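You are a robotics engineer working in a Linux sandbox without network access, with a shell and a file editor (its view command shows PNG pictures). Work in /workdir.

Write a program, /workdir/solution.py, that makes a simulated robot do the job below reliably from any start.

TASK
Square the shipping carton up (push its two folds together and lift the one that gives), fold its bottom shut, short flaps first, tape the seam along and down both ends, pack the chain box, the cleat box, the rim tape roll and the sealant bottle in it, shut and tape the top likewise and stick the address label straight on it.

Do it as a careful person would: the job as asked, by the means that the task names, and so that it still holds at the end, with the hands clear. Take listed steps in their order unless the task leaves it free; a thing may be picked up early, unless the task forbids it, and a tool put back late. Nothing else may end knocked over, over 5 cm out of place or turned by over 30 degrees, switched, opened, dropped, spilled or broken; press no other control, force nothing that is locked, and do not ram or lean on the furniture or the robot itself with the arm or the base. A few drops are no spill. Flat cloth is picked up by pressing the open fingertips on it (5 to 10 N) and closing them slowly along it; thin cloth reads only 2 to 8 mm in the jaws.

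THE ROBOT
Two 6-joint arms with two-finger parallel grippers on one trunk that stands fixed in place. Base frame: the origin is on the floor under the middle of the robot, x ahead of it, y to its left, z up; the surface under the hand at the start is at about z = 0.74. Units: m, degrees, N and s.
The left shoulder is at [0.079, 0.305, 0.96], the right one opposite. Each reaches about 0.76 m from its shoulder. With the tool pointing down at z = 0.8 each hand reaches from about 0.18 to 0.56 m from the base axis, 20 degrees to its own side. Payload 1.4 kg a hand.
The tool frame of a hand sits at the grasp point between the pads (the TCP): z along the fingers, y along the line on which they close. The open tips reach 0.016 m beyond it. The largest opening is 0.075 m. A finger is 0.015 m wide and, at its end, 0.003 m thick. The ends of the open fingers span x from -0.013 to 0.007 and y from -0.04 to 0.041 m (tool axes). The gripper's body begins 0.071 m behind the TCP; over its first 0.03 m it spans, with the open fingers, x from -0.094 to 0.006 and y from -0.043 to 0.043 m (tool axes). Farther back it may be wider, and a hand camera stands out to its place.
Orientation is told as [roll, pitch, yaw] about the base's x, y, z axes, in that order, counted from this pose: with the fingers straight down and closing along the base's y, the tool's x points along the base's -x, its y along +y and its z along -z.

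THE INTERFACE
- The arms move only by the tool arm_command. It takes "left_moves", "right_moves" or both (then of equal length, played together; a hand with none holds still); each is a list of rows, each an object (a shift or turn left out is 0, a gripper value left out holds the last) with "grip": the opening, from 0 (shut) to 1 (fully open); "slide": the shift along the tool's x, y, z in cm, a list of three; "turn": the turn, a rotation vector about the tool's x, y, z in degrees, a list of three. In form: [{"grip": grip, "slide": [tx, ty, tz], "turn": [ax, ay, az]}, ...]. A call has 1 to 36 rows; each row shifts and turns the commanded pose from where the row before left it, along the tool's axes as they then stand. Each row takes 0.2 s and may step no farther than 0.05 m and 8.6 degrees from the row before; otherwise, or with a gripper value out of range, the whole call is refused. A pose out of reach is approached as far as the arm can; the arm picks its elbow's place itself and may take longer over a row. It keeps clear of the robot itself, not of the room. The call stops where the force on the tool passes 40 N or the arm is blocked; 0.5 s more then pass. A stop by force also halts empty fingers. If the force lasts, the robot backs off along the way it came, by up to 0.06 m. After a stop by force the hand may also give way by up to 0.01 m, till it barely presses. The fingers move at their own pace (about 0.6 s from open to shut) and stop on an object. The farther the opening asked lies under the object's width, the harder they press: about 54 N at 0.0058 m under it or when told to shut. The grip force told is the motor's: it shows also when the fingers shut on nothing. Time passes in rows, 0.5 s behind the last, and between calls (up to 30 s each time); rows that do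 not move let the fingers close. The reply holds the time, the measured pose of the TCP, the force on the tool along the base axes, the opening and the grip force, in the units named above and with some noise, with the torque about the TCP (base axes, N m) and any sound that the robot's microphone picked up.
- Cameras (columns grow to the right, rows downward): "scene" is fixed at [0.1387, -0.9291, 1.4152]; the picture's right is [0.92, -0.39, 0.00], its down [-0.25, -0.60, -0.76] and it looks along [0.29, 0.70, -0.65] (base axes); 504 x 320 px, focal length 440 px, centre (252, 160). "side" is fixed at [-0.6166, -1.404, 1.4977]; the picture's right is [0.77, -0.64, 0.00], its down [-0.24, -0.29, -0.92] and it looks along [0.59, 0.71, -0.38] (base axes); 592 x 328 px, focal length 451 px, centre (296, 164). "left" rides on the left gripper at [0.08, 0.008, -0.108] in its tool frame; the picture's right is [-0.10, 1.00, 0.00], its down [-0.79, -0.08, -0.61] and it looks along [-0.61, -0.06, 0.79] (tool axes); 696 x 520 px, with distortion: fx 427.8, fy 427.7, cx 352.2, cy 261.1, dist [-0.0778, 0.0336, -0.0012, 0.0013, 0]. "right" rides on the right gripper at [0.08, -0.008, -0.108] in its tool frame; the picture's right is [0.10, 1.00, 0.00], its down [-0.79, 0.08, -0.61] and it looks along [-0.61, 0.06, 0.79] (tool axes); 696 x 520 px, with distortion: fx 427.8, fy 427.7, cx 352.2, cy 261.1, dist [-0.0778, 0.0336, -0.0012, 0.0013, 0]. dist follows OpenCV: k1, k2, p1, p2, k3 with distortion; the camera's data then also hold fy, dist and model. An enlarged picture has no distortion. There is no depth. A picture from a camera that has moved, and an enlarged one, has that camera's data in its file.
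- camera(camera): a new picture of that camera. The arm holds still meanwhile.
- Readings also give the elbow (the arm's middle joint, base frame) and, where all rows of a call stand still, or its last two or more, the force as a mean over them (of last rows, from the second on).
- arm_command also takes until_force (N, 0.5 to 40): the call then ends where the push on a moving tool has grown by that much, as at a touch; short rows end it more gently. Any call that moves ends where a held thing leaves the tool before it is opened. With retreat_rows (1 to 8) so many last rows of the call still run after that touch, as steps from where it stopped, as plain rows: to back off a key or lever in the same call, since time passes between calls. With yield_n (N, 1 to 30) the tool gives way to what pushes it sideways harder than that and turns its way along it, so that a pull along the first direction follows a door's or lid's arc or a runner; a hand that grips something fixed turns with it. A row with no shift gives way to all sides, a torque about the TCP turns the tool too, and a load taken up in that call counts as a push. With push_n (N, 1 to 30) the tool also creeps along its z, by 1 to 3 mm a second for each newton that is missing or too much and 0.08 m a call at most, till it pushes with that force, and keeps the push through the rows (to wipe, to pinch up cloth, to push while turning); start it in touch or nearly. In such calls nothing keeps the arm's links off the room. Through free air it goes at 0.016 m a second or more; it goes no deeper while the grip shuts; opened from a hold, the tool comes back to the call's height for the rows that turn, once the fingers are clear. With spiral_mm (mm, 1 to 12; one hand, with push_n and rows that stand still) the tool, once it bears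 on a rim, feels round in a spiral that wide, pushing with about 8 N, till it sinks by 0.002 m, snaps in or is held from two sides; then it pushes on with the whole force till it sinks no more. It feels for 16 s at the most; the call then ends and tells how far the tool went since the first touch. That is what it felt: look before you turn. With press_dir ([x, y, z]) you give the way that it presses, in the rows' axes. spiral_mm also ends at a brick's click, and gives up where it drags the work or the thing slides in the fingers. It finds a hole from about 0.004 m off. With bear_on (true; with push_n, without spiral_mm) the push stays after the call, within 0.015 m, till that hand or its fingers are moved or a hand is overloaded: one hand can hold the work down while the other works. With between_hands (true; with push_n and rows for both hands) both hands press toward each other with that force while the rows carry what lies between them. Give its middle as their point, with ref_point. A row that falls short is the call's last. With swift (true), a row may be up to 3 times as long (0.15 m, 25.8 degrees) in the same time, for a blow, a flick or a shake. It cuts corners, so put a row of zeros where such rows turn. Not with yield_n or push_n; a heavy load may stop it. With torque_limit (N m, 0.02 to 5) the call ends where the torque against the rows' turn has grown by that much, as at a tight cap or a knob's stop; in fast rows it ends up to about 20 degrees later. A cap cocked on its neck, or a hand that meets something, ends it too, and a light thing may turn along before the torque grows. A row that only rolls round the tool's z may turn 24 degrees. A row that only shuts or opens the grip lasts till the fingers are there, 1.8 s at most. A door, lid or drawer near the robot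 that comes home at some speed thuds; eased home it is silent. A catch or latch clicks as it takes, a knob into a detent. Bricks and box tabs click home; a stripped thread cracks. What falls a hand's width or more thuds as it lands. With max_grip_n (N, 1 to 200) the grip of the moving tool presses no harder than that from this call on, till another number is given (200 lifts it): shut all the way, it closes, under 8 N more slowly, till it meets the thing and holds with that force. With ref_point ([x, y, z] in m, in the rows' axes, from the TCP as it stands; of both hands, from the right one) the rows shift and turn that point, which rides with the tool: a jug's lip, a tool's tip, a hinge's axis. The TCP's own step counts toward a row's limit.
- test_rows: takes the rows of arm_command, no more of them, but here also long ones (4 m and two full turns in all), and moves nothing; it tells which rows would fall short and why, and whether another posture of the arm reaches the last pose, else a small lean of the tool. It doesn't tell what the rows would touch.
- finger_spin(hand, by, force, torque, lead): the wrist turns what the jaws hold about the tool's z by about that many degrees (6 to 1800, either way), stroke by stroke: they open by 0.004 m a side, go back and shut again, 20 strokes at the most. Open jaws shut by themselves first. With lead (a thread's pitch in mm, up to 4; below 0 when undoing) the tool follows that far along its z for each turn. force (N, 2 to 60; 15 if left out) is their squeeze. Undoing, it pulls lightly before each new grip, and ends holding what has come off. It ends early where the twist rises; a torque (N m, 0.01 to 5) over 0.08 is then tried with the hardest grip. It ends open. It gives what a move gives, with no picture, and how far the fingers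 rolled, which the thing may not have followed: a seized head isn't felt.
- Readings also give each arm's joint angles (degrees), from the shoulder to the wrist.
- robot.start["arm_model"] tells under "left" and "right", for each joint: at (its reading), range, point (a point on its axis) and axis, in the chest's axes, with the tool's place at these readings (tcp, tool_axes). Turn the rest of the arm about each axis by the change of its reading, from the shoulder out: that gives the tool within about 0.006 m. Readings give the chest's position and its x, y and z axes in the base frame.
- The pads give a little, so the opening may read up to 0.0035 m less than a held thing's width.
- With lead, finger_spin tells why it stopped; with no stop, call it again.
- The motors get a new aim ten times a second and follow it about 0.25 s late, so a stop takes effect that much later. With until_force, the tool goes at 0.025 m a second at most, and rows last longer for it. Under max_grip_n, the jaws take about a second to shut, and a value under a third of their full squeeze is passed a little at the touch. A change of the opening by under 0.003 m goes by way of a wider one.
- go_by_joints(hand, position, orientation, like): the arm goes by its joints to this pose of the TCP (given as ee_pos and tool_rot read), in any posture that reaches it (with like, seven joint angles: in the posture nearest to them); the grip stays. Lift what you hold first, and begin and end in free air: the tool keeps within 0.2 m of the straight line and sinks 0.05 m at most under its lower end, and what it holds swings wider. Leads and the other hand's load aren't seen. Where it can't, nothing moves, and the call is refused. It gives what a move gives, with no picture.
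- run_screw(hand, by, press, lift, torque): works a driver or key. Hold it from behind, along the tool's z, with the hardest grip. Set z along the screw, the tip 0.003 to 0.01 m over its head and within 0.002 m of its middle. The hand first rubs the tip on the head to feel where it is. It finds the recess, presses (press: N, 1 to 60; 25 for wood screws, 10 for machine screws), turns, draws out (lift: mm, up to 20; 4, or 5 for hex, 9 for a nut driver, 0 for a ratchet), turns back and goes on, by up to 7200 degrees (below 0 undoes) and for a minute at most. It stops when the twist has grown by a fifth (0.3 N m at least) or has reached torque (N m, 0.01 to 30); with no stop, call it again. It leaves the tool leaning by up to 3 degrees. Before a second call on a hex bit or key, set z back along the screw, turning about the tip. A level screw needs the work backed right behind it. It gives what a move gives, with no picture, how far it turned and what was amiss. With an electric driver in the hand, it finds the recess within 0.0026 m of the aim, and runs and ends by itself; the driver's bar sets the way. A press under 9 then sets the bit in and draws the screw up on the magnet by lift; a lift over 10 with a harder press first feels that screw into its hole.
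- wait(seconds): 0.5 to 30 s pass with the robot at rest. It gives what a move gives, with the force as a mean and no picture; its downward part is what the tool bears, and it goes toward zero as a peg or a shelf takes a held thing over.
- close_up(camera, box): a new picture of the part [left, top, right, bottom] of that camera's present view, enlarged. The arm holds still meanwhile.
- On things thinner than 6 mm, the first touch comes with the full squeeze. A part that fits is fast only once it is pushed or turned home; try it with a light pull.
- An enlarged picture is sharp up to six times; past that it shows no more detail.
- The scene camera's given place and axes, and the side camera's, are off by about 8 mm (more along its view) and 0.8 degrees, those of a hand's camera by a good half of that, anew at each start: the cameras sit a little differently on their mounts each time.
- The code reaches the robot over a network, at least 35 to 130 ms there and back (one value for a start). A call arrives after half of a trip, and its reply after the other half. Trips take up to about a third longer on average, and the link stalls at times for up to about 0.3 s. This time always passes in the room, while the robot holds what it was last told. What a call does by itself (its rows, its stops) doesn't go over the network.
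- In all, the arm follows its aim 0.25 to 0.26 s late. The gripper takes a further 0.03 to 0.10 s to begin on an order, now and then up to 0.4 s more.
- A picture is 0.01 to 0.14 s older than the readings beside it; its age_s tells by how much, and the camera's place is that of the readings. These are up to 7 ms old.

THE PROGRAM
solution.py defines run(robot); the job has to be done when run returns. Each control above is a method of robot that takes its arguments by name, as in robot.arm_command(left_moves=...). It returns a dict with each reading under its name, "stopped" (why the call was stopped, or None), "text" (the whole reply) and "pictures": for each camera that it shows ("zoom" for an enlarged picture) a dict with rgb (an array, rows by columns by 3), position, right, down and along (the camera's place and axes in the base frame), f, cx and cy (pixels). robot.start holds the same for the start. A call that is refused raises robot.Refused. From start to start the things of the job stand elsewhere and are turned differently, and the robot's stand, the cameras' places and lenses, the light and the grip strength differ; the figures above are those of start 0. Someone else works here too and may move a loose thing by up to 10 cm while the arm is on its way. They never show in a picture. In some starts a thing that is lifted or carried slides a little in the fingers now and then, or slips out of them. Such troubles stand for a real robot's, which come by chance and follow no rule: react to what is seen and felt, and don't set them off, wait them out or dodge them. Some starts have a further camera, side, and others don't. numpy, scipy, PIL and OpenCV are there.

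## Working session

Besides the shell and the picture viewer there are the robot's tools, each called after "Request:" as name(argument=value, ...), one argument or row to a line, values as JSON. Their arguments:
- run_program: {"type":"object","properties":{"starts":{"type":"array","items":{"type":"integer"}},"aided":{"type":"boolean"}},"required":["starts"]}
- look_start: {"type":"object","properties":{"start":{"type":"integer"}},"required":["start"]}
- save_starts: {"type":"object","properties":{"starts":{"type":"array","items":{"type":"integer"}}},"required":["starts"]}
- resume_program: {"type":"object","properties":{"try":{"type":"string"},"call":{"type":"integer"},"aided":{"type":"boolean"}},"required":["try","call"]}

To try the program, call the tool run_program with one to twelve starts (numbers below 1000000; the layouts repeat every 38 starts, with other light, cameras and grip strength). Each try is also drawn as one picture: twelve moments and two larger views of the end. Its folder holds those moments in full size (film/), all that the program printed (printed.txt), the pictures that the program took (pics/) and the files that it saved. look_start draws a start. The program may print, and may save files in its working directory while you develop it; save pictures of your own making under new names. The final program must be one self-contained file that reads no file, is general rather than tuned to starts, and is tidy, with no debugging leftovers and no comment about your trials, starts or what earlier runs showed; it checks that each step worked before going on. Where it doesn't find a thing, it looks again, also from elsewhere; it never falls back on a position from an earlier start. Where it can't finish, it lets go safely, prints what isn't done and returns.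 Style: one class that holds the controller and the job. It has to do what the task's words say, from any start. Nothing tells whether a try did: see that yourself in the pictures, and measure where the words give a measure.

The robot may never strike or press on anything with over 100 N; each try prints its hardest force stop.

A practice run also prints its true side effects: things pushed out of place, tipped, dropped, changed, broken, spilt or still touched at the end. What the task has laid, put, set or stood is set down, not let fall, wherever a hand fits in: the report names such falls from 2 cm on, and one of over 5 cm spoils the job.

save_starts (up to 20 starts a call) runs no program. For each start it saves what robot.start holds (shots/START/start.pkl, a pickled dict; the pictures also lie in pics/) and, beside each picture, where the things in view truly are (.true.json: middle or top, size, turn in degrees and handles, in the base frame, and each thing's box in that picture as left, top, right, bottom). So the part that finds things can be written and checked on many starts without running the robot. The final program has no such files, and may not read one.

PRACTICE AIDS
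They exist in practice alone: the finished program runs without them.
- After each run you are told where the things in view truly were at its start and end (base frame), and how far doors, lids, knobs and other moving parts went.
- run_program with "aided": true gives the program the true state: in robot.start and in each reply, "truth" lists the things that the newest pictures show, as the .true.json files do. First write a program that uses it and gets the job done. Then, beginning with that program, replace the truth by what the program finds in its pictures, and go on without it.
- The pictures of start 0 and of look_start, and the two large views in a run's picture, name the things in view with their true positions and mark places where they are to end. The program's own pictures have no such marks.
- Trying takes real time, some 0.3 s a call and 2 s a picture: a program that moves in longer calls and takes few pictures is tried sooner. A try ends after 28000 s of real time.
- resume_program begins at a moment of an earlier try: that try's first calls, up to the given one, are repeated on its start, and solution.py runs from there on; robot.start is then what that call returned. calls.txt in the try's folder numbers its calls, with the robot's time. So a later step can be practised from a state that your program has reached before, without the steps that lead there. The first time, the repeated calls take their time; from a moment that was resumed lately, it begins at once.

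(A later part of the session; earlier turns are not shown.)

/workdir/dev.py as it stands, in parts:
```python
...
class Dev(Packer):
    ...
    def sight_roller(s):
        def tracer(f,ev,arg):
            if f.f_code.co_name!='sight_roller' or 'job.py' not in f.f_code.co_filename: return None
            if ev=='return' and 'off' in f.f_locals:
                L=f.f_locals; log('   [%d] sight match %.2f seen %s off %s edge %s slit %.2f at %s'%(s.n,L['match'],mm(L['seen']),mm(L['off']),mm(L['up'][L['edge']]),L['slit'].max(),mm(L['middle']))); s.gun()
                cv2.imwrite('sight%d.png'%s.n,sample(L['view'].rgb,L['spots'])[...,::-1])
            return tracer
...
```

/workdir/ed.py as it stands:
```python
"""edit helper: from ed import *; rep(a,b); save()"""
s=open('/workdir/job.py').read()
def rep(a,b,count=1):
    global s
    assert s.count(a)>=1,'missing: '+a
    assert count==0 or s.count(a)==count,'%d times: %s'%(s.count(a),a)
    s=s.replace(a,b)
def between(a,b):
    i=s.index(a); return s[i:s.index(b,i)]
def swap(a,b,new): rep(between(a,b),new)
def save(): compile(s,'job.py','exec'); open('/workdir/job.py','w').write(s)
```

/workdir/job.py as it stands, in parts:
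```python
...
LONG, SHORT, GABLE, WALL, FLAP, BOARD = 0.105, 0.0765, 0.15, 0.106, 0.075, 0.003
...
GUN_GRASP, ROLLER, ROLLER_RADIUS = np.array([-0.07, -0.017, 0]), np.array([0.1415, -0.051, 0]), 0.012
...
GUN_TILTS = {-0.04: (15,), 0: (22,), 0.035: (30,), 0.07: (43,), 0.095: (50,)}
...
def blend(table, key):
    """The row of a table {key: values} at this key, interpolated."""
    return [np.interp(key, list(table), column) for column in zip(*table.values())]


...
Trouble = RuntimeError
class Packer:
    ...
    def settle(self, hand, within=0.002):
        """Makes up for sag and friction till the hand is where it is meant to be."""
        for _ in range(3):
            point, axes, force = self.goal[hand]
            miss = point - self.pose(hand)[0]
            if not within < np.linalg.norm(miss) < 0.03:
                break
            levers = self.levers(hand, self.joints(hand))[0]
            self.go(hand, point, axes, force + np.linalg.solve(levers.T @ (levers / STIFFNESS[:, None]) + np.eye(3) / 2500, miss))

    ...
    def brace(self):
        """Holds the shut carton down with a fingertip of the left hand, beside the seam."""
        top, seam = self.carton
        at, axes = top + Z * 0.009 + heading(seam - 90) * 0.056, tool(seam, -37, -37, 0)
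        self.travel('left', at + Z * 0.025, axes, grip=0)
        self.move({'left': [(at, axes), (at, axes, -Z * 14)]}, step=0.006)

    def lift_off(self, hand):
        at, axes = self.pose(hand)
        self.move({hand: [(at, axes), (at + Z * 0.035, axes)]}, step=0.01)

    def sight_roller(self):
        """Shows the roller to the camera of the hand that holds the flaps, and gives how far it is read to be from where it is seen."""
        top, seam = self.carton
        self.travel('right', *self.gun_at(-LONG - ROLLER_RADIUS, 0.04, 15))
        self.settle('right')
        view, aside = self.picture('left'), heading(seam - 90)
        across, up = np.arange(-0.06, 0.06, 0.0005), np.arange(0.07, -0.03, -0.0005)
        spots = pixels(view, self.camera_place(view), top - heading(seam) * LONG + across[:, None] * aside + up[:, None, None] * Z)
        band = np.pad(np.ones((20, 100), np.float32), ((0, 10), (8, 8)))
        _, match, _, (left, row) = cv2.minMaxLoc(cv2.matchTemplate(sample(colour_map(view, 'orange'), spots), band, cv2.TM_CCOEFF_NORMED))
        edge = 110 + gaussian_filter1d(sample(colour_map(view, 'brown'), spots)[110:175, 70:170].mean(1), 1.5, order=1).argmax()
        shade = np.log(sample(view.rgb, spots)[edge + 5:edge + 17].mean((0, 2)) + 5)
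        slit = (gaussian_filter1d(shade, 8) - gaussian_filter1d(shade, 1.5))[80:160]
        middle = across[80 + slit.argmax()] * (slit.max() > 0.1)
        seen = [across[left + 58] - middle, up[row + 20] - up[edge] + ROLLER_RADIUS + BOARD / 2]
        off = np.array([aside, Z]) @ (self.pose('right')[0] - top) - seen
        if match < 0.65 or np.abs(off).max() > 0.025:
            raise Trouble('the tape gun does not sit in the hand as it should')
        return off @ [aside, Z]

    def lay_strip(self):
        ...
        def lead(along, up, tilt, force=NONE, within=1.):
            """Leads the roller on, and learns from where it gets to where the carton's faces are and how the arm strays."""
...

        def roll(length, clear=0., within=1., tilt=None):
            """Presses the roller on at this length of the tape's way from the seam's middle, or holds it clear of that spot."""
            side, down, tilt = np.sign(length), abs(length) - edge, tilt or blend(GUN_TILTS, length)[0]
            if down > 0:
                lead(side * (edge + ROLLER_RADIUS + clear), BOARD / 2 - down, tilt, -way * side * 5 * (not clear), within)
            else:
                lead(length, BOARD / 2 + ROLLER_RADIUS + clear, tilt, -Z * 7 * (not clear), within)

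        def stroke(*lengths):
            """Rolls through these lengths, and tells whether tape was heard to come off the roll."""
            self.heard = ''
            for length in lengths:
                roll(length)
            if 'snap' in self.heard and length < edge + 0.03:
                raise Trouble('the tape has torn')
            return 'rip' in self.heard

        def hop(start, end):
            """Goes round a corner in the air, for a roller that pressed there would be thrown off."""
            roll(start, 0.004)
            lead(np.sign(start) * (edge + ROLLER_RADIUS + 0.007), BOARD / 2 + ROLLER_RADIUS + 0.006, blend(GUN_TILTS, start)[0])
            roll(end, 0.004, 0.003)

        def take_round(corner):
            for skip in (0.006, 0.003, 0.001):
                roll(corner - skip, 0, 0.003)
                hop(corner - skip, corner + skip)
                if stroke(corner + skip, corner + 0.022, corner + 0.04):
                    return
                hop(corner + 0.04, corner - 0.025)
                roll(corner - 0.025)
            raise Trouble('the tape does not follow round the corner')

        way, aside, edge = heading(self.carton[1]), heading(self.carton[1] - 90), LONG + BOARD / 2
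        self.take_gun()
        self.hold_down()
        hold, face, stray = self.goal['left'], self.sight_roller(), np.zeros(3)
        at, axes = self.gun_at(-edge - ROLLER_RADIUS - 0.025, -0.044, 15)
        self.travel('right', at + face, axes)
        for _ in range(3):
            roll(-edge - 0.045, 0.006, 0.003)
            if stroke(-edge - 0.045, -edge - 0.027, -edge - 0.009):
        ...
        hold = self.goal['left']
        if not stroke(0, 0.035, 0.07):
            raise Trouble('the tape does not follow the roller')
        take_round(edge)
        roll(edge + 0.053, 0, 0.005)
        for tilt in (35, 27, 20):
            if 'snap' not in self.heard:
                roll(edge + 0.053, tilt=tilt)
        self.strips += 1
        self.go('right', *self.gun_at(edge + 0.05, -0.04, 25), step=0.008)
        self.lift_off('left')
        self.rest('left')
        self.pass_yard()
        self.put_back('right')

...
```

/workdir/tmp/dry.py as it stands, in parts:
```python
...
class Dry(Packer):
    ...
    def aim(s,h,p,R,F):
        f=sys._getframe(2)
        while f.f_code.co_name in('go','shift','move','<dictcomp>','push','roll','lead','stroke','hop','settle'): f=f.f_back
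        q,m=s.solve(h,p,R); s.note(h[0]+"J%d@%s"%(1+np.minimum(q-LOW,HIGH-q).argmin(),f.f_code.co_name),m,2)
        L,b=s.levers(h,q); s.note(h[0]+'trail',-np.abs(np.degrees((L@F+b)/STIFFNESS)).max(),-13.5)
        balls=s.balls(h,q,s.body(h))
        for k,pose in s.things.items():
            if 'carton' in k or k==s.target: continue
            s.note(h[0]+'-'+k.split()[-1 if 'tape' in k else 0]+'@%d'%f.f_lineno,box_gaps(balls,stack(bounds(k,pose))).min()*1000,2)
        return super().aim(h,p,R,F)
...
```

View /workdir/tmp/m.png

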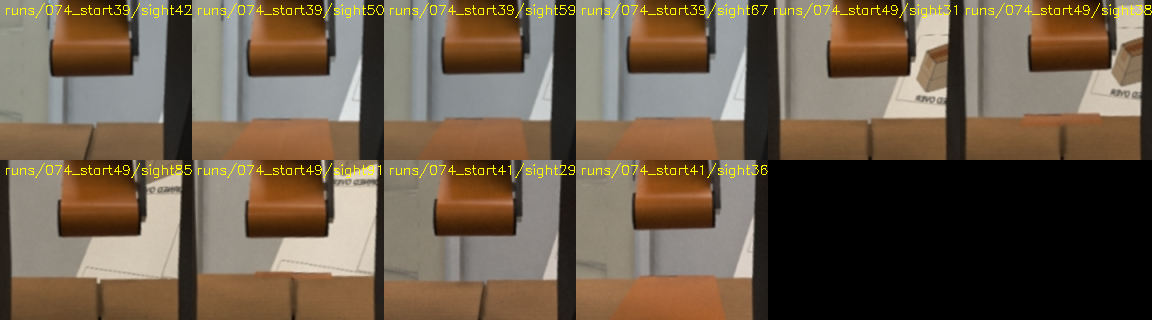

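```bash
cd /workdir; cat > e1.py <<'E'
from ed import *
rep("band, cv2.TM_CCOEFF_NORMED))","band, cv2.TM_CCOEFF))")
rep("up[row + 20] - up[edge] + ROLLER_RADIUS + BOARD / 2]","up[row + 20] - up[edge] + ROLLER_RADIUS]")
rep("if match < 0.65 or","if match < 0.4 * band.var() * band.size or")
swap("        def roll(length, clear=0.","        way, aside, edge = ",'''        def roll(length, press=1., within=1., tilt=None):
            """Presses the roller on at this length of the tape's way from the seam's middle, or else holds it just clear of that spot."""
            side, down, tilt = np.sign(length), abs(length) - edge, tilt or blend(GUN_TILTS, length)[0]
            off = ROLLER_RADIUS + 0.005 * (not press)
            if down > 0:
                lead(side * (edge + off), BOARD / 2 - down, tilt, -way * side * 5 * press, within)
            else:
                lead(length, BOARD / 2 + off, tilt, -Z * 7 * press, within)

        def unrolls(*lengths):
            """Rolls through these lengths, and tells whether tape has been heard to come off the roll."""
            for length in lengths:
                roll(length)
            if 'snap' in self.heard:
                raise Trouble('the tape has torn')
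            return 'rip' in self.heard

        def hop(start, end):
            """Goes round a corner in the air, for a roller that pressed there would be thrown off."""
            roll(start, 0)
            lead(np.sign(start) * (edge + ROLLER_RADIUS + 0.007), BOARD / 2 + ROLLER_RADIUS + 0.006, blend(GUN_TILTS, start)[0])
            roll(end, 0, 0.004)
            self.heard = ''
            roll(end, 0.5, 0.004)

        def take_round(corner):
            """Rolls up to a corner, lands beyond it and rolls back toward it till the tape follows."""
            for skip in (0.004, 0.002, 0.0005):
                roll(corner - skip, 1, 0.003)
                hop(corner - skip, corner + 0.016)
                for beyond in (0.016, 0.01, skip + 0.001):
                    if unrolls(corner + beyond):
                        break
                self.heard = ''
                if unrolls(corner + 0.026, corner + 0.046):
                    return
                hop(corner + 0.046, corner - 0.025)
            raise Trouble('the tape does not follow round the corner')

''')
swap("        for _ in range(3):\n            roll(-edge - 0.045","        self.strips += 1",'''        self.heard = ''
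        for _ in range(3):
            roll(-edge - 0.045, 0, 0.004)
            if unrolls(-edge - 0.045, -edge - 0.027, -edge - 0.009):
                break
            roll(-edge - 0.009, 0)
        else:
            raise Trouble('the tape does not stick')
        take_round(-edge)
        roll(-0.04)
        self.lift_off('left')
        self.brace()
        hold, self.heard = self.goal['left'], ''
        if not unrolls(0, 0.035, 0.07):
            raise Trouble('the tape does not follow the roller')
        take_round(edge)
        roll(edge + 0.053, 1, 0.005)
        for tilt in (35, 27, 20):
            if 'snap' not in self.heard:
                roll(edge + 0.053, tilt=tilt)
''')
save()
E
python3 e1.py; sed -i "s/'stroke'/'unrolls'/" dev.py tmp/dry.py; sed -i "s/L\['match'\],/L['match']\/L['band'].var()\/L['band'].size,/" dev.py
echo 55; grep -B7 -A3 -m1 "TROUBLE" runs/074_start55/trace.txt | cut -c1-200; echo 39; grep -B6 -A2 -m1 "TROUBLE" runs/074_start39/trace.txt | cut -c1-200;  for s in 39 43; do grep -B9 -m1 "does not open" runs/074_start$s/trace.txt | cut -c1-150; done
```

```text
55
   [133] check_unmoved flat carton 4v 0.94/312 u0.4 [493 -322 740] -103  err [0 -1 -2] -0.4
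   [134] open_up:1199 |l [519 -213 744] e[2 3 1] a1 F[1 -3 -5] r2
   [135] open_up:1204 |r [431 -579 753] e[-1 -3 4] a1 F[1 0 -3] w10 r2
   [136] open_up:1207 |l [519 -214 745] e[2 5 0] a1 F[1 -3 -5] |r [432 -577 752] e[-2 -12 -1] a2 F[2 1 -2] w10 r2
   [137] open_up:1207 |l [519 -215 745] e[1 0 1] a1 F[1 -4 -4] |r [431 -571 753] e[-1 3 -1] a1 F[1 1 -1] w10 r2
   [138] open_up:1207 |l [517 -215 745] e[0 0 1] a1 F[0 -6 -5] |r [432 -564 753] e[-2 6 0] a2 F[2 4 -2] w10 r2
   [139] open_up:1207 |l [520 -216 745] e[3 1 1] a0 F[-2 -11 -5] |r [435 -566 753] e[0 -2 0] a0 F[2 10 -1] w9 r2
   !! TROUBLE ['square:1250', 'open_up:1207', 'push:1185', 'move:522', 'act:530']
   [141] at |l [517 -217 743] e[0 0 0] a0 F[0 -2 0] |r [438 -568 753] e[0 0 0] a0 F[0 2 0] w10
        fB=0 lB=0 rB=-0 lT=0 rT=-0 bW=178 lW=2 rW=2 ([502, -318, 742], -103.0, 0)
Trying to square the carton up: the arms stopped: stopped in row 21 (left hand): the arm was blocked (hand on something outside); the commanded pose is now the measured one
39
   [106] check_unmoved flat carton 4v 0.94/335 u0.3 [385 -123 740] -103  err [-3 0 -2] 0.3
   [107] open_up:1199 |l [408 -15 742] e[-2 4 -1] a1 F[0 -2 -4] r2
   [108] open_up:1204 |r [331 -384 749] e[0 -5 -1] a1 F[1 1 -3] w11 r2
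   [109] open_up:1207 |l [408 -14 742] e[-2 6 0] a1 F[1 -3 -5] |r [333 -380 748] e[0 -12 0] a2 F[2 4 -5] w11 r2
   [110] open_up:1207 |l [408 -15 742] e[-3 1 1] a1 F[0 -3 -4] |r [330 -376 750] e[-2 1 1] a1 F[1 2 -2] w11 r2
   [111] open_up:1207 |l [407 -17 742] e[-3 -1 1] a1 F[-1 -5 -4] |r [326 -365 750] e[-5 11 2] a3 F[1 3 -1] w11 r2
   !! TROUBLE ['square:1250', 'open_up:1207', 'push:1185', 'move:522', 'act:530']
   [113] at |l [407 -22 746] e[0 0 0] a0 F[1 0 0] |r [326 -363 750] e[0 0 0] a0 F[1 1 0] w11
        bB=0 fB=0 lB=0 rB=0 lT=0 rT=0 bW=178 lW=2 rW=2 ([399, -130, 743], -104.0, 1)
   [185] open_up:1212 |l [437 -31 744] e[0 1 1] a0 F[-6 -18 -7] |r [324 -356 780] e[-3 -4 -6] a1 F[7 18 -2] w13 r2
   [186] open_up:1212 |l [437 -31 744] e[-1 2 1] a0 F[-5 -15 -6] |r [328 -353 801] e[-1 -9 -7] a3 F[6 15 -2] w13 r2
   [187] open_up:1212 |l [440 -28 743] e[3 4 0] a1 F[-4 -12 -6] |r [335 -346 825] e[1 -15 -7] a4 F[5 14 -4] w13 r2
   [188] open_up:1212 |l [449 -22 743] e[11 10 0] a2 F[-3 -12 -6] |r [344 -333 847] e[3 -22 -9] a5 F[5 13 -4] w13 r2
   [189] open_up:1213 |l [448 -23 743] e[11 9 1] a3 F[-3 -10 -6] |r [326 -338 809] e[-3 7 2] a1 F[2 5 0] w13 r2
   [190] open_up:1214 |l [448 -23 743] e[11 9 1] a2 F[-3 -10 -5] |r [323 -344 757] e[-1 14 7] a3 F[1 4 0] w13 r2
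   !! TROUBLE ['square:1250', 'open_up:1215']
   [190] at |l [448 -23 743] e[11 9 1] a2 F[-3 -10 -5] |r [323 -344 757] e[-1 14 7] a3 F[1 4 0] w13
        bB=0 fB=0 lB=0 rB=0 lT=-0 rT=0 bW=178 lW=2 rW=2 ([425, -123, 744], -111.0, 1)
Trying to square the carton up: the carton does not open
   [154] open_up:1212 |l [450 -14 742] e[2 0 2] a0 F[-7 -15 -7] |r [300 -320 781] e[-8 -1 -7] a2 F[8 15 0] w17 r2
   [155] open_up:1212 |l [451 -14 741] e[3 1 1] a0 F[-6 -14 -6] |r [304 -318 801] e[-7 -6 -9] a3 F[8 15 -1] w17 r2
   [156] open_up:1212 |l [451 -14 741] e[3 1 1] a0 F[-5 -11 -6] |r [309 -315 824] e[-9 -16 -11] a5 F[7 14 -3] w17 r2
   [157] open_up:1212 |l [455 -8 742] e[7 6 2] a2 F[-4 -10 -6] |r [312 -302 842] e[-14 -22 -16] a7 F[7 14 -3] w17 r2
   [158] open_up:1213 |l [455 -8 741] e[6 6 1] a1 F[-3 -9 -5] |r [308 -310 808] e[-4 1 -3] a1 F[3 6 0] w16 r2
   [159] open_up:1214 |l [455 -8 741] e[6 6 1] a1 F[-3 -8 -5] |r [305 -316 757] e[-1 9 5] a2 F[2 4 0] w16 r2
   !! TROUBLE ['square:1250', 'open_up:1215']
   [159] at |l [455 -8 741] e[6 6 1] a1 F[-3 -8 -5] |r [305 -316 757] e[-1 9 5] a2 F[2 4 0] w16
        bB=0 fB=0 lB=0 rB=-0 lT=0 rT=-0 bW=178 lW=2 rW=2 ([414, -100, 743], -117.0, 0)
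Trying to square the carton up: the carton does not open
```

```bash
cd /workdir; ls; wc -l job.py; cat solution.py; cat dev.py
```

```text
L.sh
__pycache__
dev.py
e1.py
ed.py
geo.py
job.py
kin.py
l.sh
last.sh
lib.py
lib2.py
log.txt
mont.py
off.py
pics
py
runs
s.sh
shots
show.sh
solution.py
start0
study1.py
study2.py
study3.py
study4.py
tmp
trace.txt
vis.py
1877 job.py
import sys; sys.path.insert(0,'/workdir')
from dev import *
def run(robot):
    Dev(robot,tries=4).run()
"""practice wrapper: logging, truth, resume"""
import os; os.environ['OMP_NUM_THREADS']=os.environ['OPENBLAS_NUM_THREADS']='1'
import sys,time,pickle,traceback,copy; sys.path.insert(0,'/workdir')
from job import *
import job
cv2.setNumThreads(1)
np.set_printoptions(precision=3,suppress=True,linewidth=200)
_log=open('log.txt','w')
_tr=open('trace.txt','w')
def trace(*a): _tr.write(' '.join(str(x) for x in a)+'\n'); _tr.flush()
def log(*a): _log.write(' '.join(str(x) for x in a)+'\n'); _log.flush(); trace(*a)
job.print=log
def loads(path):
    out=[]
    with open(path,'rb') as f:
        while True:
            try: out.append(pickle.load(f))
            except EOFError: return out
def dump(name,x):
    with open(name,'ab') as f: pickle.dump(x,f)
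mm=lambda v:np.round(np.asarray(v)*1000).astype(int).tolist()
class Dev(Packer):
    spoil=None; loud=(); first=0; last=99; tries=4
    def __init__(s,robot,resume=None,**kw):
        s.truth={}; s.now={}; s.n=0; s.index=0; s.step=''
        super().__init__(robot)
        if resume:
            name,f,*new=resume; s.__dict__.update(pickle.load(open(f'/workdir/runs/{name}/state{f}.pkl','rb'))); s.first=(new or [f])[0]
            if s.gun_home is None: s.gun_home=s.things.get('tape gun')
            if s.former is None and 'carton' in s.things: s.former=s.things['carton'].copy()
            log('resumed',s.t,robot.start.get('t'))
        s.t0=time.time(); s.__dict__.update(kw); s.learn(robot.start); pickle.dump(robot.start,open('start.pkl','wb'))
    def learn(s,r):
        if 'truth' in r:
            s.now={t['name'].replace('shipping carton ',''):t for t in r['truth']}; s.truth.update(s.now)
    def call(s,control,**kw):
        r=super().call(control,**kw); s.n+=1; s.learn(r)
        if control=='go_by_joints': log('   resync',kw['hand'],r.get('stopped'))
        return r
    def steps(s): s.index=s.first; return super().steps()[s.first:s.last+1]
    def attempt(s,title,step):
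        s.t=s.reading['t']; s.step=title
        pickle.dump({k:v for k,v in s.__dict__.items() if k not in('robot','reading','now','loud','last','tries','fits','spoil')},open(f'state{s.index}.pkl','wb'))
        log('== %d %s [call %d, t %.0f, real %.0f, cpu %.0f]'%(s.index,title,s.n,s.t,time.time()-s.t0,time.process_time())); count=[0]
        def wrapped():
            count[0]+=1
            if count[0]>s.tries: raise SystemExit
            try: step()
            except Trouble as e: log('   !! TROUBLE',[f'{f.name}:{f.lineno}' for f in traceback.extract_tb(e.__traceback__) if 'job.py' in f.filename]); s.report('at',HANDS); s.angles(); raise
        ok=super().attempt(title,wrapped); s.angles(); s.index+=1
        if s.index>s.last: s.t=s.reading['t']; pickle.dump({k:v for k,v in s.__dict__.items() if k not in('robot','reading','now','loud','last','tries','fits','spoil')},open(f'state{s.index}.pkl','wb')); log('== end call',s.n)
        return ok
    def let_go(s):
        try: super().let_go()
        except Trouble as e: log('   !! LET_GO',e,[f'{f.name}:{f.lineno}' for f in traceback.extract_tb(e.__traceback__) if 'job.py' in f.filename]); raise
    def run(s):
        try: super().run()
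        except SystemExit: log('gave up')
        except Exception: log(traceback.format_exc())
        import resource; log('finished t %.0f real %.0f cpu %.0f mem %d'%(s.reading['t'],time.time()-s.t0,time.process_time(),resource.getrusage(0).ru_maxrss//1024))
    def line(s,tag,hands):
        t='   [%d] %s'%(s.n,tag)
        for h in hands:
            p,R=s.pose(h); g=s.goal[h]
            t+=' |%s %s e%s a%.0f F%s'%(h[0],mm(p),mm(p-g[0]),np.linalg.norm(turn_between(R,g[1])),np.round(s.felt(h)).astype(int).tolist())+(' w%.0f'%(s.opening(h)*1000) if s.opening(h)>.0005 else '')
        for l in s.reading.get('text','').split('\n'):
            if l and not l.startswith(('t:','left_','right_','chest','left joints','right joints','stops so far','stopped in')): t+=' // '+l[:90]
        return t.replace(', ',' ')
    def report(s,tag,hands): log(s.line(tag,hands))
    def move(s,ways,*a,**kw):
        super().move(ways,*a,**kw); f=sys._getframe(1); names=[]
        while f.f_code.co_name in('go','shift','travel','move','settle','roll','lead','unrolls','hop','take_round','rest','push','<listcomp>'): names.append(f.f_code.co_name); f=f.f_back
        fn=f.f_code.co_name
        if 'rest' in names or fn=='peer': return
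        if s.spoil and s.spoil(s,fn,f): s.spoil=None; raise Trouble('spoilt on purpose')
        if fn=='lay_strip' and s.load['right'][0]>4 and 'right' in ways: return s.gun()
        g=lambda *ks:' '+' '.join('%s%.0f'%(k[0],s.now[k]['now']) for k in ks if k in s.now)
        end='top' if s.index>7 else 'bottom'
        trace(s.line(fn+':%d'%f.f_lineno,ways)+(g('right wall') if fn in('open_up','bend_over') else g(*[k+' '+end+' flap' for k in('left','right','back','front')]) if fn in('fold','hold_down') else ''))
    def angles(s):
        t=' '.join('%s=%.0f'%(k[0]+k.split()[1][0].upper(),v['now']) for k,v in sorted(s.now.items(),key=lambda a:a[0].split()[1:]+a[0].split()[:1]) if 'now' in v and k.split()[0] in('left','right','front','back'))
        c=s.now.get('shipping carton'); log('       ',t,c and (mm(c['centre']),c['yaw'],c['tilt']))
    def view_of(s,camera,picture):
        v=super().view_of(camera,picture); v.n=s.n
        if s.n: dump('views.pkl',(s.n,camera,{k:x for k,x in picture.items() if k!='rgb'},{k:x for k,x in s.reading.items() if k not in('pictures','truth')}))
        return v
    def refine(s,*a,**k):
        r=super().refine(*a,**k); s.fits=getattr(s,'fits',[])[-20:]+[r]
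        f=sys._getframe(1).f_code.co_name
        if f in('glance','check_unmoved','check'):
            s.note(a[0],a[3],[a[1]],()); s.show(f,r,len(a[3]))
        return r
    offset=NONE
    def versus(s,name,pose):
        t=s.truth.get({'tape gun':'red tape gun','flat carton':'shipping carton','carton':'shipping carton','loose label':'address label'}.get(name,name))
        if not t: return ''
        if name=='carton':
            A=axes_of(pose); d=min((pose[:3]+A@(k*SHORT*(Y*cos(pose[7])+X*sin(pose[7]))+Z*(pose[6]+WALL/2)+Y*pose[8]/2)-t['centre'] for k in(1,-1)),key=np.linalg.norm)
        else: d=pose[:3]-t['centre']
        return 'err %s %.1f'%(mm(d-s.offset),0 if name in ROUND else wrap(pose[3]-t['yaw'],180))+(' tilt %s'%t['tilt'] if t.get('tilt') and name!='carton' else '')
    def note(s,name,views,guesses,a):
        dump('finds.pkl',dict(n=s.n,name=name,views=[(v.n,v.camera) for v in views],guesses=guesses,args=a,things=copy.deepcopy(s.things),errors=dict(s.errors),mount=s.mount,fixtures=s.fixtures,truth=s.truth))
    def show(s,tag,f,n):
        pose=f.pose
        log(('   [%d] %s %s %dv %.2f/%d u%.1f %s %.0f %s %s'%(s.n,tag,f.name,n,f.share,f.visible,1000*f.unsure,mm(pose[:3]),pose[3],np.round(pose[7:]*np.r_[1,1000,1,1,1,1]).astype(int).tolist() if f.name=='carton' else 'TIPPED%s'%pose[4:] if f.name in GOODS and pose[4:].any() else '',s.versus(f.name,pose))).replace(', ',' '))
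    def find(s,name,views,guesses,*a):
        s.fits=[]; s.note(name,views,guesses,a); ok=super().find(name,views,guesses,*a)
        s.show('found' if ok else 'MISSED',max(s.fits,key=lambda f:f.worth),len(views)); s.fits=[]
        return ok
    def calibrate(s,*a):
        f=super().calibrate(*a); s.show('calib',f,len(a[1])); return f
    def recalibrate(s,*a):
        super().recalibrate(*a)
        if 'shipping carton' in s.truth: s.offset=(s.things['flat carton'][:3]-s.truth['shipping carton']['centre'])*[1,1,0]
        log('   recalib',mm(s.offset),*[np.round(s.errors[h][[0,1,2,3,4,5,12,13,14]],1).tolist() for h in HANDS]); log('   ',*[k.split()[-2 if 'box' in k else -1]+s.versus(k,p)[3:].replace(', ',' ') for k,p in s.things.items()])
    def map_table(s,v):
        super().map_table(v); log('   front %.3f'%s.front); cv2.imwrite('bare.png',np.clip(s.bare[::-1,::-1]*4000,0,255).astype(np.uint8))
    def take(s,g):
        log('   take',g.hand,g.name,mm(g.pose[0]),'open',mm(g.opening),'worth %.1f'%g.worth); super().take(g)
    def put(s,hand,point,*a):
        log('   put',hand,s.held[hand].name,mm(point)); super().put(hand,point,*a)
    def shows_inside(s,name):
        def tracer(f,ev,arg):
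            if f.f_code.co_name!='shows_inside' or 'job.py' not in f.f_code.co_filename: return None
            if ev=='return' and 'window' in f.f_locals:
                L=f.f_locals; v=L['view']; k=(np.linalg.norm(L['place'][0]-L['floor'].mean(0))/v.focal[0])**2*1e6
                top,seam=s.carton; w=lambda t:mm((np.array(t['centre'])+s.offset-np.r_[top[:2],TABLE])@np.column_stack([heading(seam),heading(seam-90),Z]))
                log(('   [%d] inside %s %s %dv %s | %s'%(s.n,name,arg,len(L['views']),[int(k*((colour_map(v,SHAPES[g][0])>.6)&(L['window']*v.free>0)).sum()) for g in GOODS],
                    ' '.join('%s%s %.0f/%s'%(g[:2],w(s.now[g]),wrap(s.now[g]['yaw']-seam,180),s.now[g].get('tilt',0)) for g in GOODS if g in s.now and max(np.abs(w(s.now[g])))<110))).replace(', ',' '))
            return tracer
        sys.settrace(tracer)
        try: return super().shows_inside(name)
        finally: sys.settrace(None)
    def true_roller(s):
        g=s.now.get('red tape gun')
        if not g: return None
        c=np.array(g['centre']); h=np.array(g['handles'][0]); G0=s.pose('right')[1]@GUN_HOLD.T
        gz=G0[:,2]; v=h-c; v=unit(v-gz*(v@gz)); gx=turn(gz,-np.degrees(np.arctan2(.017,.09)))@-v
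        return c+np.column_stack([gx,cross(gz,gx),gz])@ROLLER+s.offset
    def gun(s):
        r=s.true_roller(); top,seam=s.carton; f=lambda p:mm([(p-top)@heading(seam),(p-top)@heading(seam-90),p[2]-top[2]]); F=s.felt('right')
        trace(('   [%d] roller goal %s read %s true %s F %s %s'%(s.n,f(s.goal['right'][0]),f(s.pose('right')[0]),None if r is None else f(r),np.round([F@heading(seam),F@heading(seam-90),F[2]]).astype(int).tolist(),''.join(l[6:] for l in s.reading['text'].split('\n') if 'heard' in l))).replace(', ',' '))
    def taped(s):
        def tracer(f,ev,arg):
            if f.f_code.co_name!='taped' or 'job.py' not in f.f_code.co_filename: return None
            if ev=='return' and 'seen' in f.f_locals: L=f.f_locals; log('   tape',np.round(100*L['redder']/np.maximum(L['seen'],1)).astype(int),L['seen'])
            return tracer
        sys.settrace(tracer)
        try: return super().taped()
        finally: sys.settrace(None)
    def sight_roller(s):
        def tracer(f,ev,arg):
            if f.f_code.co_name!='sight_roller' or 'job.py' not in f.f_code.co_filename: return None
            if ev=='return' and 'off' in f.f_locals:
                L=f.f_locals; log('   [%d] sight match %.2f seen %s off %s edge %s slit %.2f at %s'%(s.n,L['match']/L['band'].var()/L['band'].size,mm(L['seen']),mm(L['off']),mm(L['up'][L['edge']]),L['slit'].max(),mm(L['middle']))); s.gun()
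                cv2.imwrite('sight%d.png'%s.n,sample(L['view'].rgb,L['spots'])[...,::-1])
            return tracer
        sys.settrace(tracer)
        try: return super().sight_roller()
        finally: sys.settrace(None)

def layout(robot):
    import json,glob
    c=[t for t in robot.start['truth'] if t['name']=='shipping carton'][0]['centre']
    def d(n):
        t=[t for t in json.load(open(f'/workdir/shots/{n}/pics/000_scene.true.json'))['things'] if t['name']=='shipping carton'][0]
        return np.linalg.norm(np.array(t['centre'])-c)
    return min(range(38),key=d)
```

```bash
cd /workdir; grep -n '^    def \|^class \|^def ' job.py
```

```text
96:def unit(v):
100:def sin(degrees):
104:def cos(degrees):
108:def heading(azimuth):
112:def azimuth(v):
116:def wrap(angle, period=360):
120:def cross(a, b):
124:def spin(vector):
129:def turn(axis, degrees):
133:def turn_between(a, b):
138:def frame(z, x):
144:def tool(bearing, along, across, camera):
150:def proud(axes, way):
155:def blend(table, key):
160:def forward(hand, q):
179:def inverse(hand, tcp, axes):
198:def hand_balls(opening):
212:def arm_balls(hand, q, held):
221:def pillar(hand, q):
227:def box_gaps(balls, boxes):
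234:def ball_gap(a, b):
238:def hidden(points, eye, boxes):
244:def block(x, y, z):
248:def drum(radius, z, x=0., y=0.):
252:def tube_shape(angle):
262:def carton_shape(foot, skew, sway, *angles):
274:def box_shape(name):
281:def bottle_shape():
286:def finger_shape(opening):
305:def axes_of(pose):
310:def doubt_of(name, pose):
316:def solids(name, pose):
323:def bounds(name, pose):
343:def stack(boxes):
347:def extents(name, pose):
352:def postures(name, pose):
358:def goods_balls(name, pose):
364:def pixels(view, place, points):
375:def sample(image, spots):
380:def paint(image, spots, value):
384:def render(size, spots, corners, parts, eye):
392:def colour_map(view, colour):
407:class Packer:
410:    def __init__(self, robot):
429:    def call(self, control, **arguments):
439:    def read_pose(self, hand):
443:    def opening(self, hand):
446:    def joints(self, hand):
450:    def place(self, hand, q):
455:    def pose(self, hand):
458:    def solve(self, hand, point, axes):
461:    def margin(self, hand, poses):
464:    def work_with(self, hand, point):
470:    def levers(self, hand, q):
477:    def aim(self, hand, point, axes, force):
484:    def felt(self, hand):
493:    def between(starts, ends, step, swing):
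504:    def move(self, ways, step=0.03, swing=7, grip=None):
524:    def act(self, control, **arguments):
532:    def recover(self, why):
546:    def go(self, hand, point, axes=None, force=NONE, **options):
549:    def shift(self, hand, by, **options):
553:    def lag(self, hand, way):
558:    def settle(self, hand, within=0.002):
568:    def grip(self, hand, opening, force=200):
571:    def obstacles(self, *but):
574:    def body(self, hand, opening=None):
577:    def balls(self, hand, q, body):
580:    def other_arm(self, hand):
585:    def room(self, hand, q, body, boxes, other):
590:    def fit(self, hand, poses, body, boxes):
599:    def route(self, hand, end):
633:    def travel(self, hand, point, axes, grip=None):
650:    def rest(self, hand):
657:    def take(self, grasp):
681:    def put(self, hand, point, axes, over=0.06, leeway=0.035):
702:    def put_back(self, hand):
706:    def unload(self, hand):
718:    def camera_place(self, view, errors=None):
725:    def view_of(self, camera, picture):
757:    def search(self, name, guess, views, reach, turns):
784:    def search_card(self, guess, views, reach):
796:    def sight(self, name, pose, view, reach, boxes):
833:    def adjust(self, fits, cameras=()):
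859:    def look_again(self, fit, views, reach):
863:    def refine(self, name, guess, doubt, views, reaches=(0.012, 0.006, 0.004)):
870:    def find_fingers(self, hand, picture):
878:    def calibrate(self, pose, views):
890:    def recalibrate(self, views):
902:    def picture(self, hand):
905:    def overviews(self, points):
918:    def peer(self, hand, points, others=(), but=None):
944:    def find(self, name, views, guesses, reach=0.12, swing=180):
966:    def look_for(self, name, guesses=None, swing=180):
984:    def shows_inside(self, name):
999:    def find_lost(self):
1009:    def glance(self, name, hand):
1019:    def check_unmoved(self, name):
1026:    def map_table(self, views):
1044:    def clutter_gap(self, balls):
1049:    def survey(self):
1090:    def carton(self):
1095:    def look_at_carton(self):
1107:    def at_fold(hand, flat, lean, angle=2, back=0., up=0., forked=False):
1122:    def face_fold(self, hand, flat, lean, forked=False):
1129:    def fold_leans(self, flat, boxes):
1145:    def best_shift(self, flat):
1157:    def nudge(self, flat, by):
1176:    def open_up(self, flat):
1240:    def square(self):
1258:    def stand_up(self, lying):
1287:    def pinch_ends(self, stages):
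1302:    def lay_down(self):
1308:    def centre(self):
1315:    def hinge(self, hand, long):
1321:    def on_flap(self, hand, long, angle, force=0., away=0., radius=0.057):
1330:    def fold(self, long, hands, last):
1368:    def ready(self, folded=0):
1385:    def turn_over(self):
1395:    def hold(name, pose, yaw, lean, sideways, offset=0., rise=0.):
1401:    def best_grasp(self, hand, name, pose, style, boxes, width=None):
1419:    def packing_grasp(self, name, pose, boxes):
1422:    def any_grasps(self, name):
1431:    def set_aside(self, name, zones, worth):
1462:    def clear(self):
1482:    def pack(self, name):
1510:    def gun_grasp(self, pose, side=0, lean=25, twist=0, cant=0):
1521:    def working_grasp(self, pose):
1524:    def gun_yard(self, yaw):
1528:    def pass_yard(self):
1533:    def fetch_gun(self):
1551:    def take_gun(self):
1564:    def tidy_gun(self):
1574:    def gun_at(self, along, up, tilt):
1581:    def hold_down(self):
1592:    def brace(self):
1599:    def lift_off(self, hand):
1603:    def sight_roller(self):
1623:    def lay_strip(self):
1713:    def taped(self):
1735:    def tape(self):
1749:    def stick_label(self):
1794:    def label_slant(self):
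1803:    def label(self):
1815:    def back_off(self, hand):
1831:    def let_go(self):
1842:    def steps(self):
1851:    def attempt(self, title, step):
1864:    def run(self):
1876:def run(robot):
```

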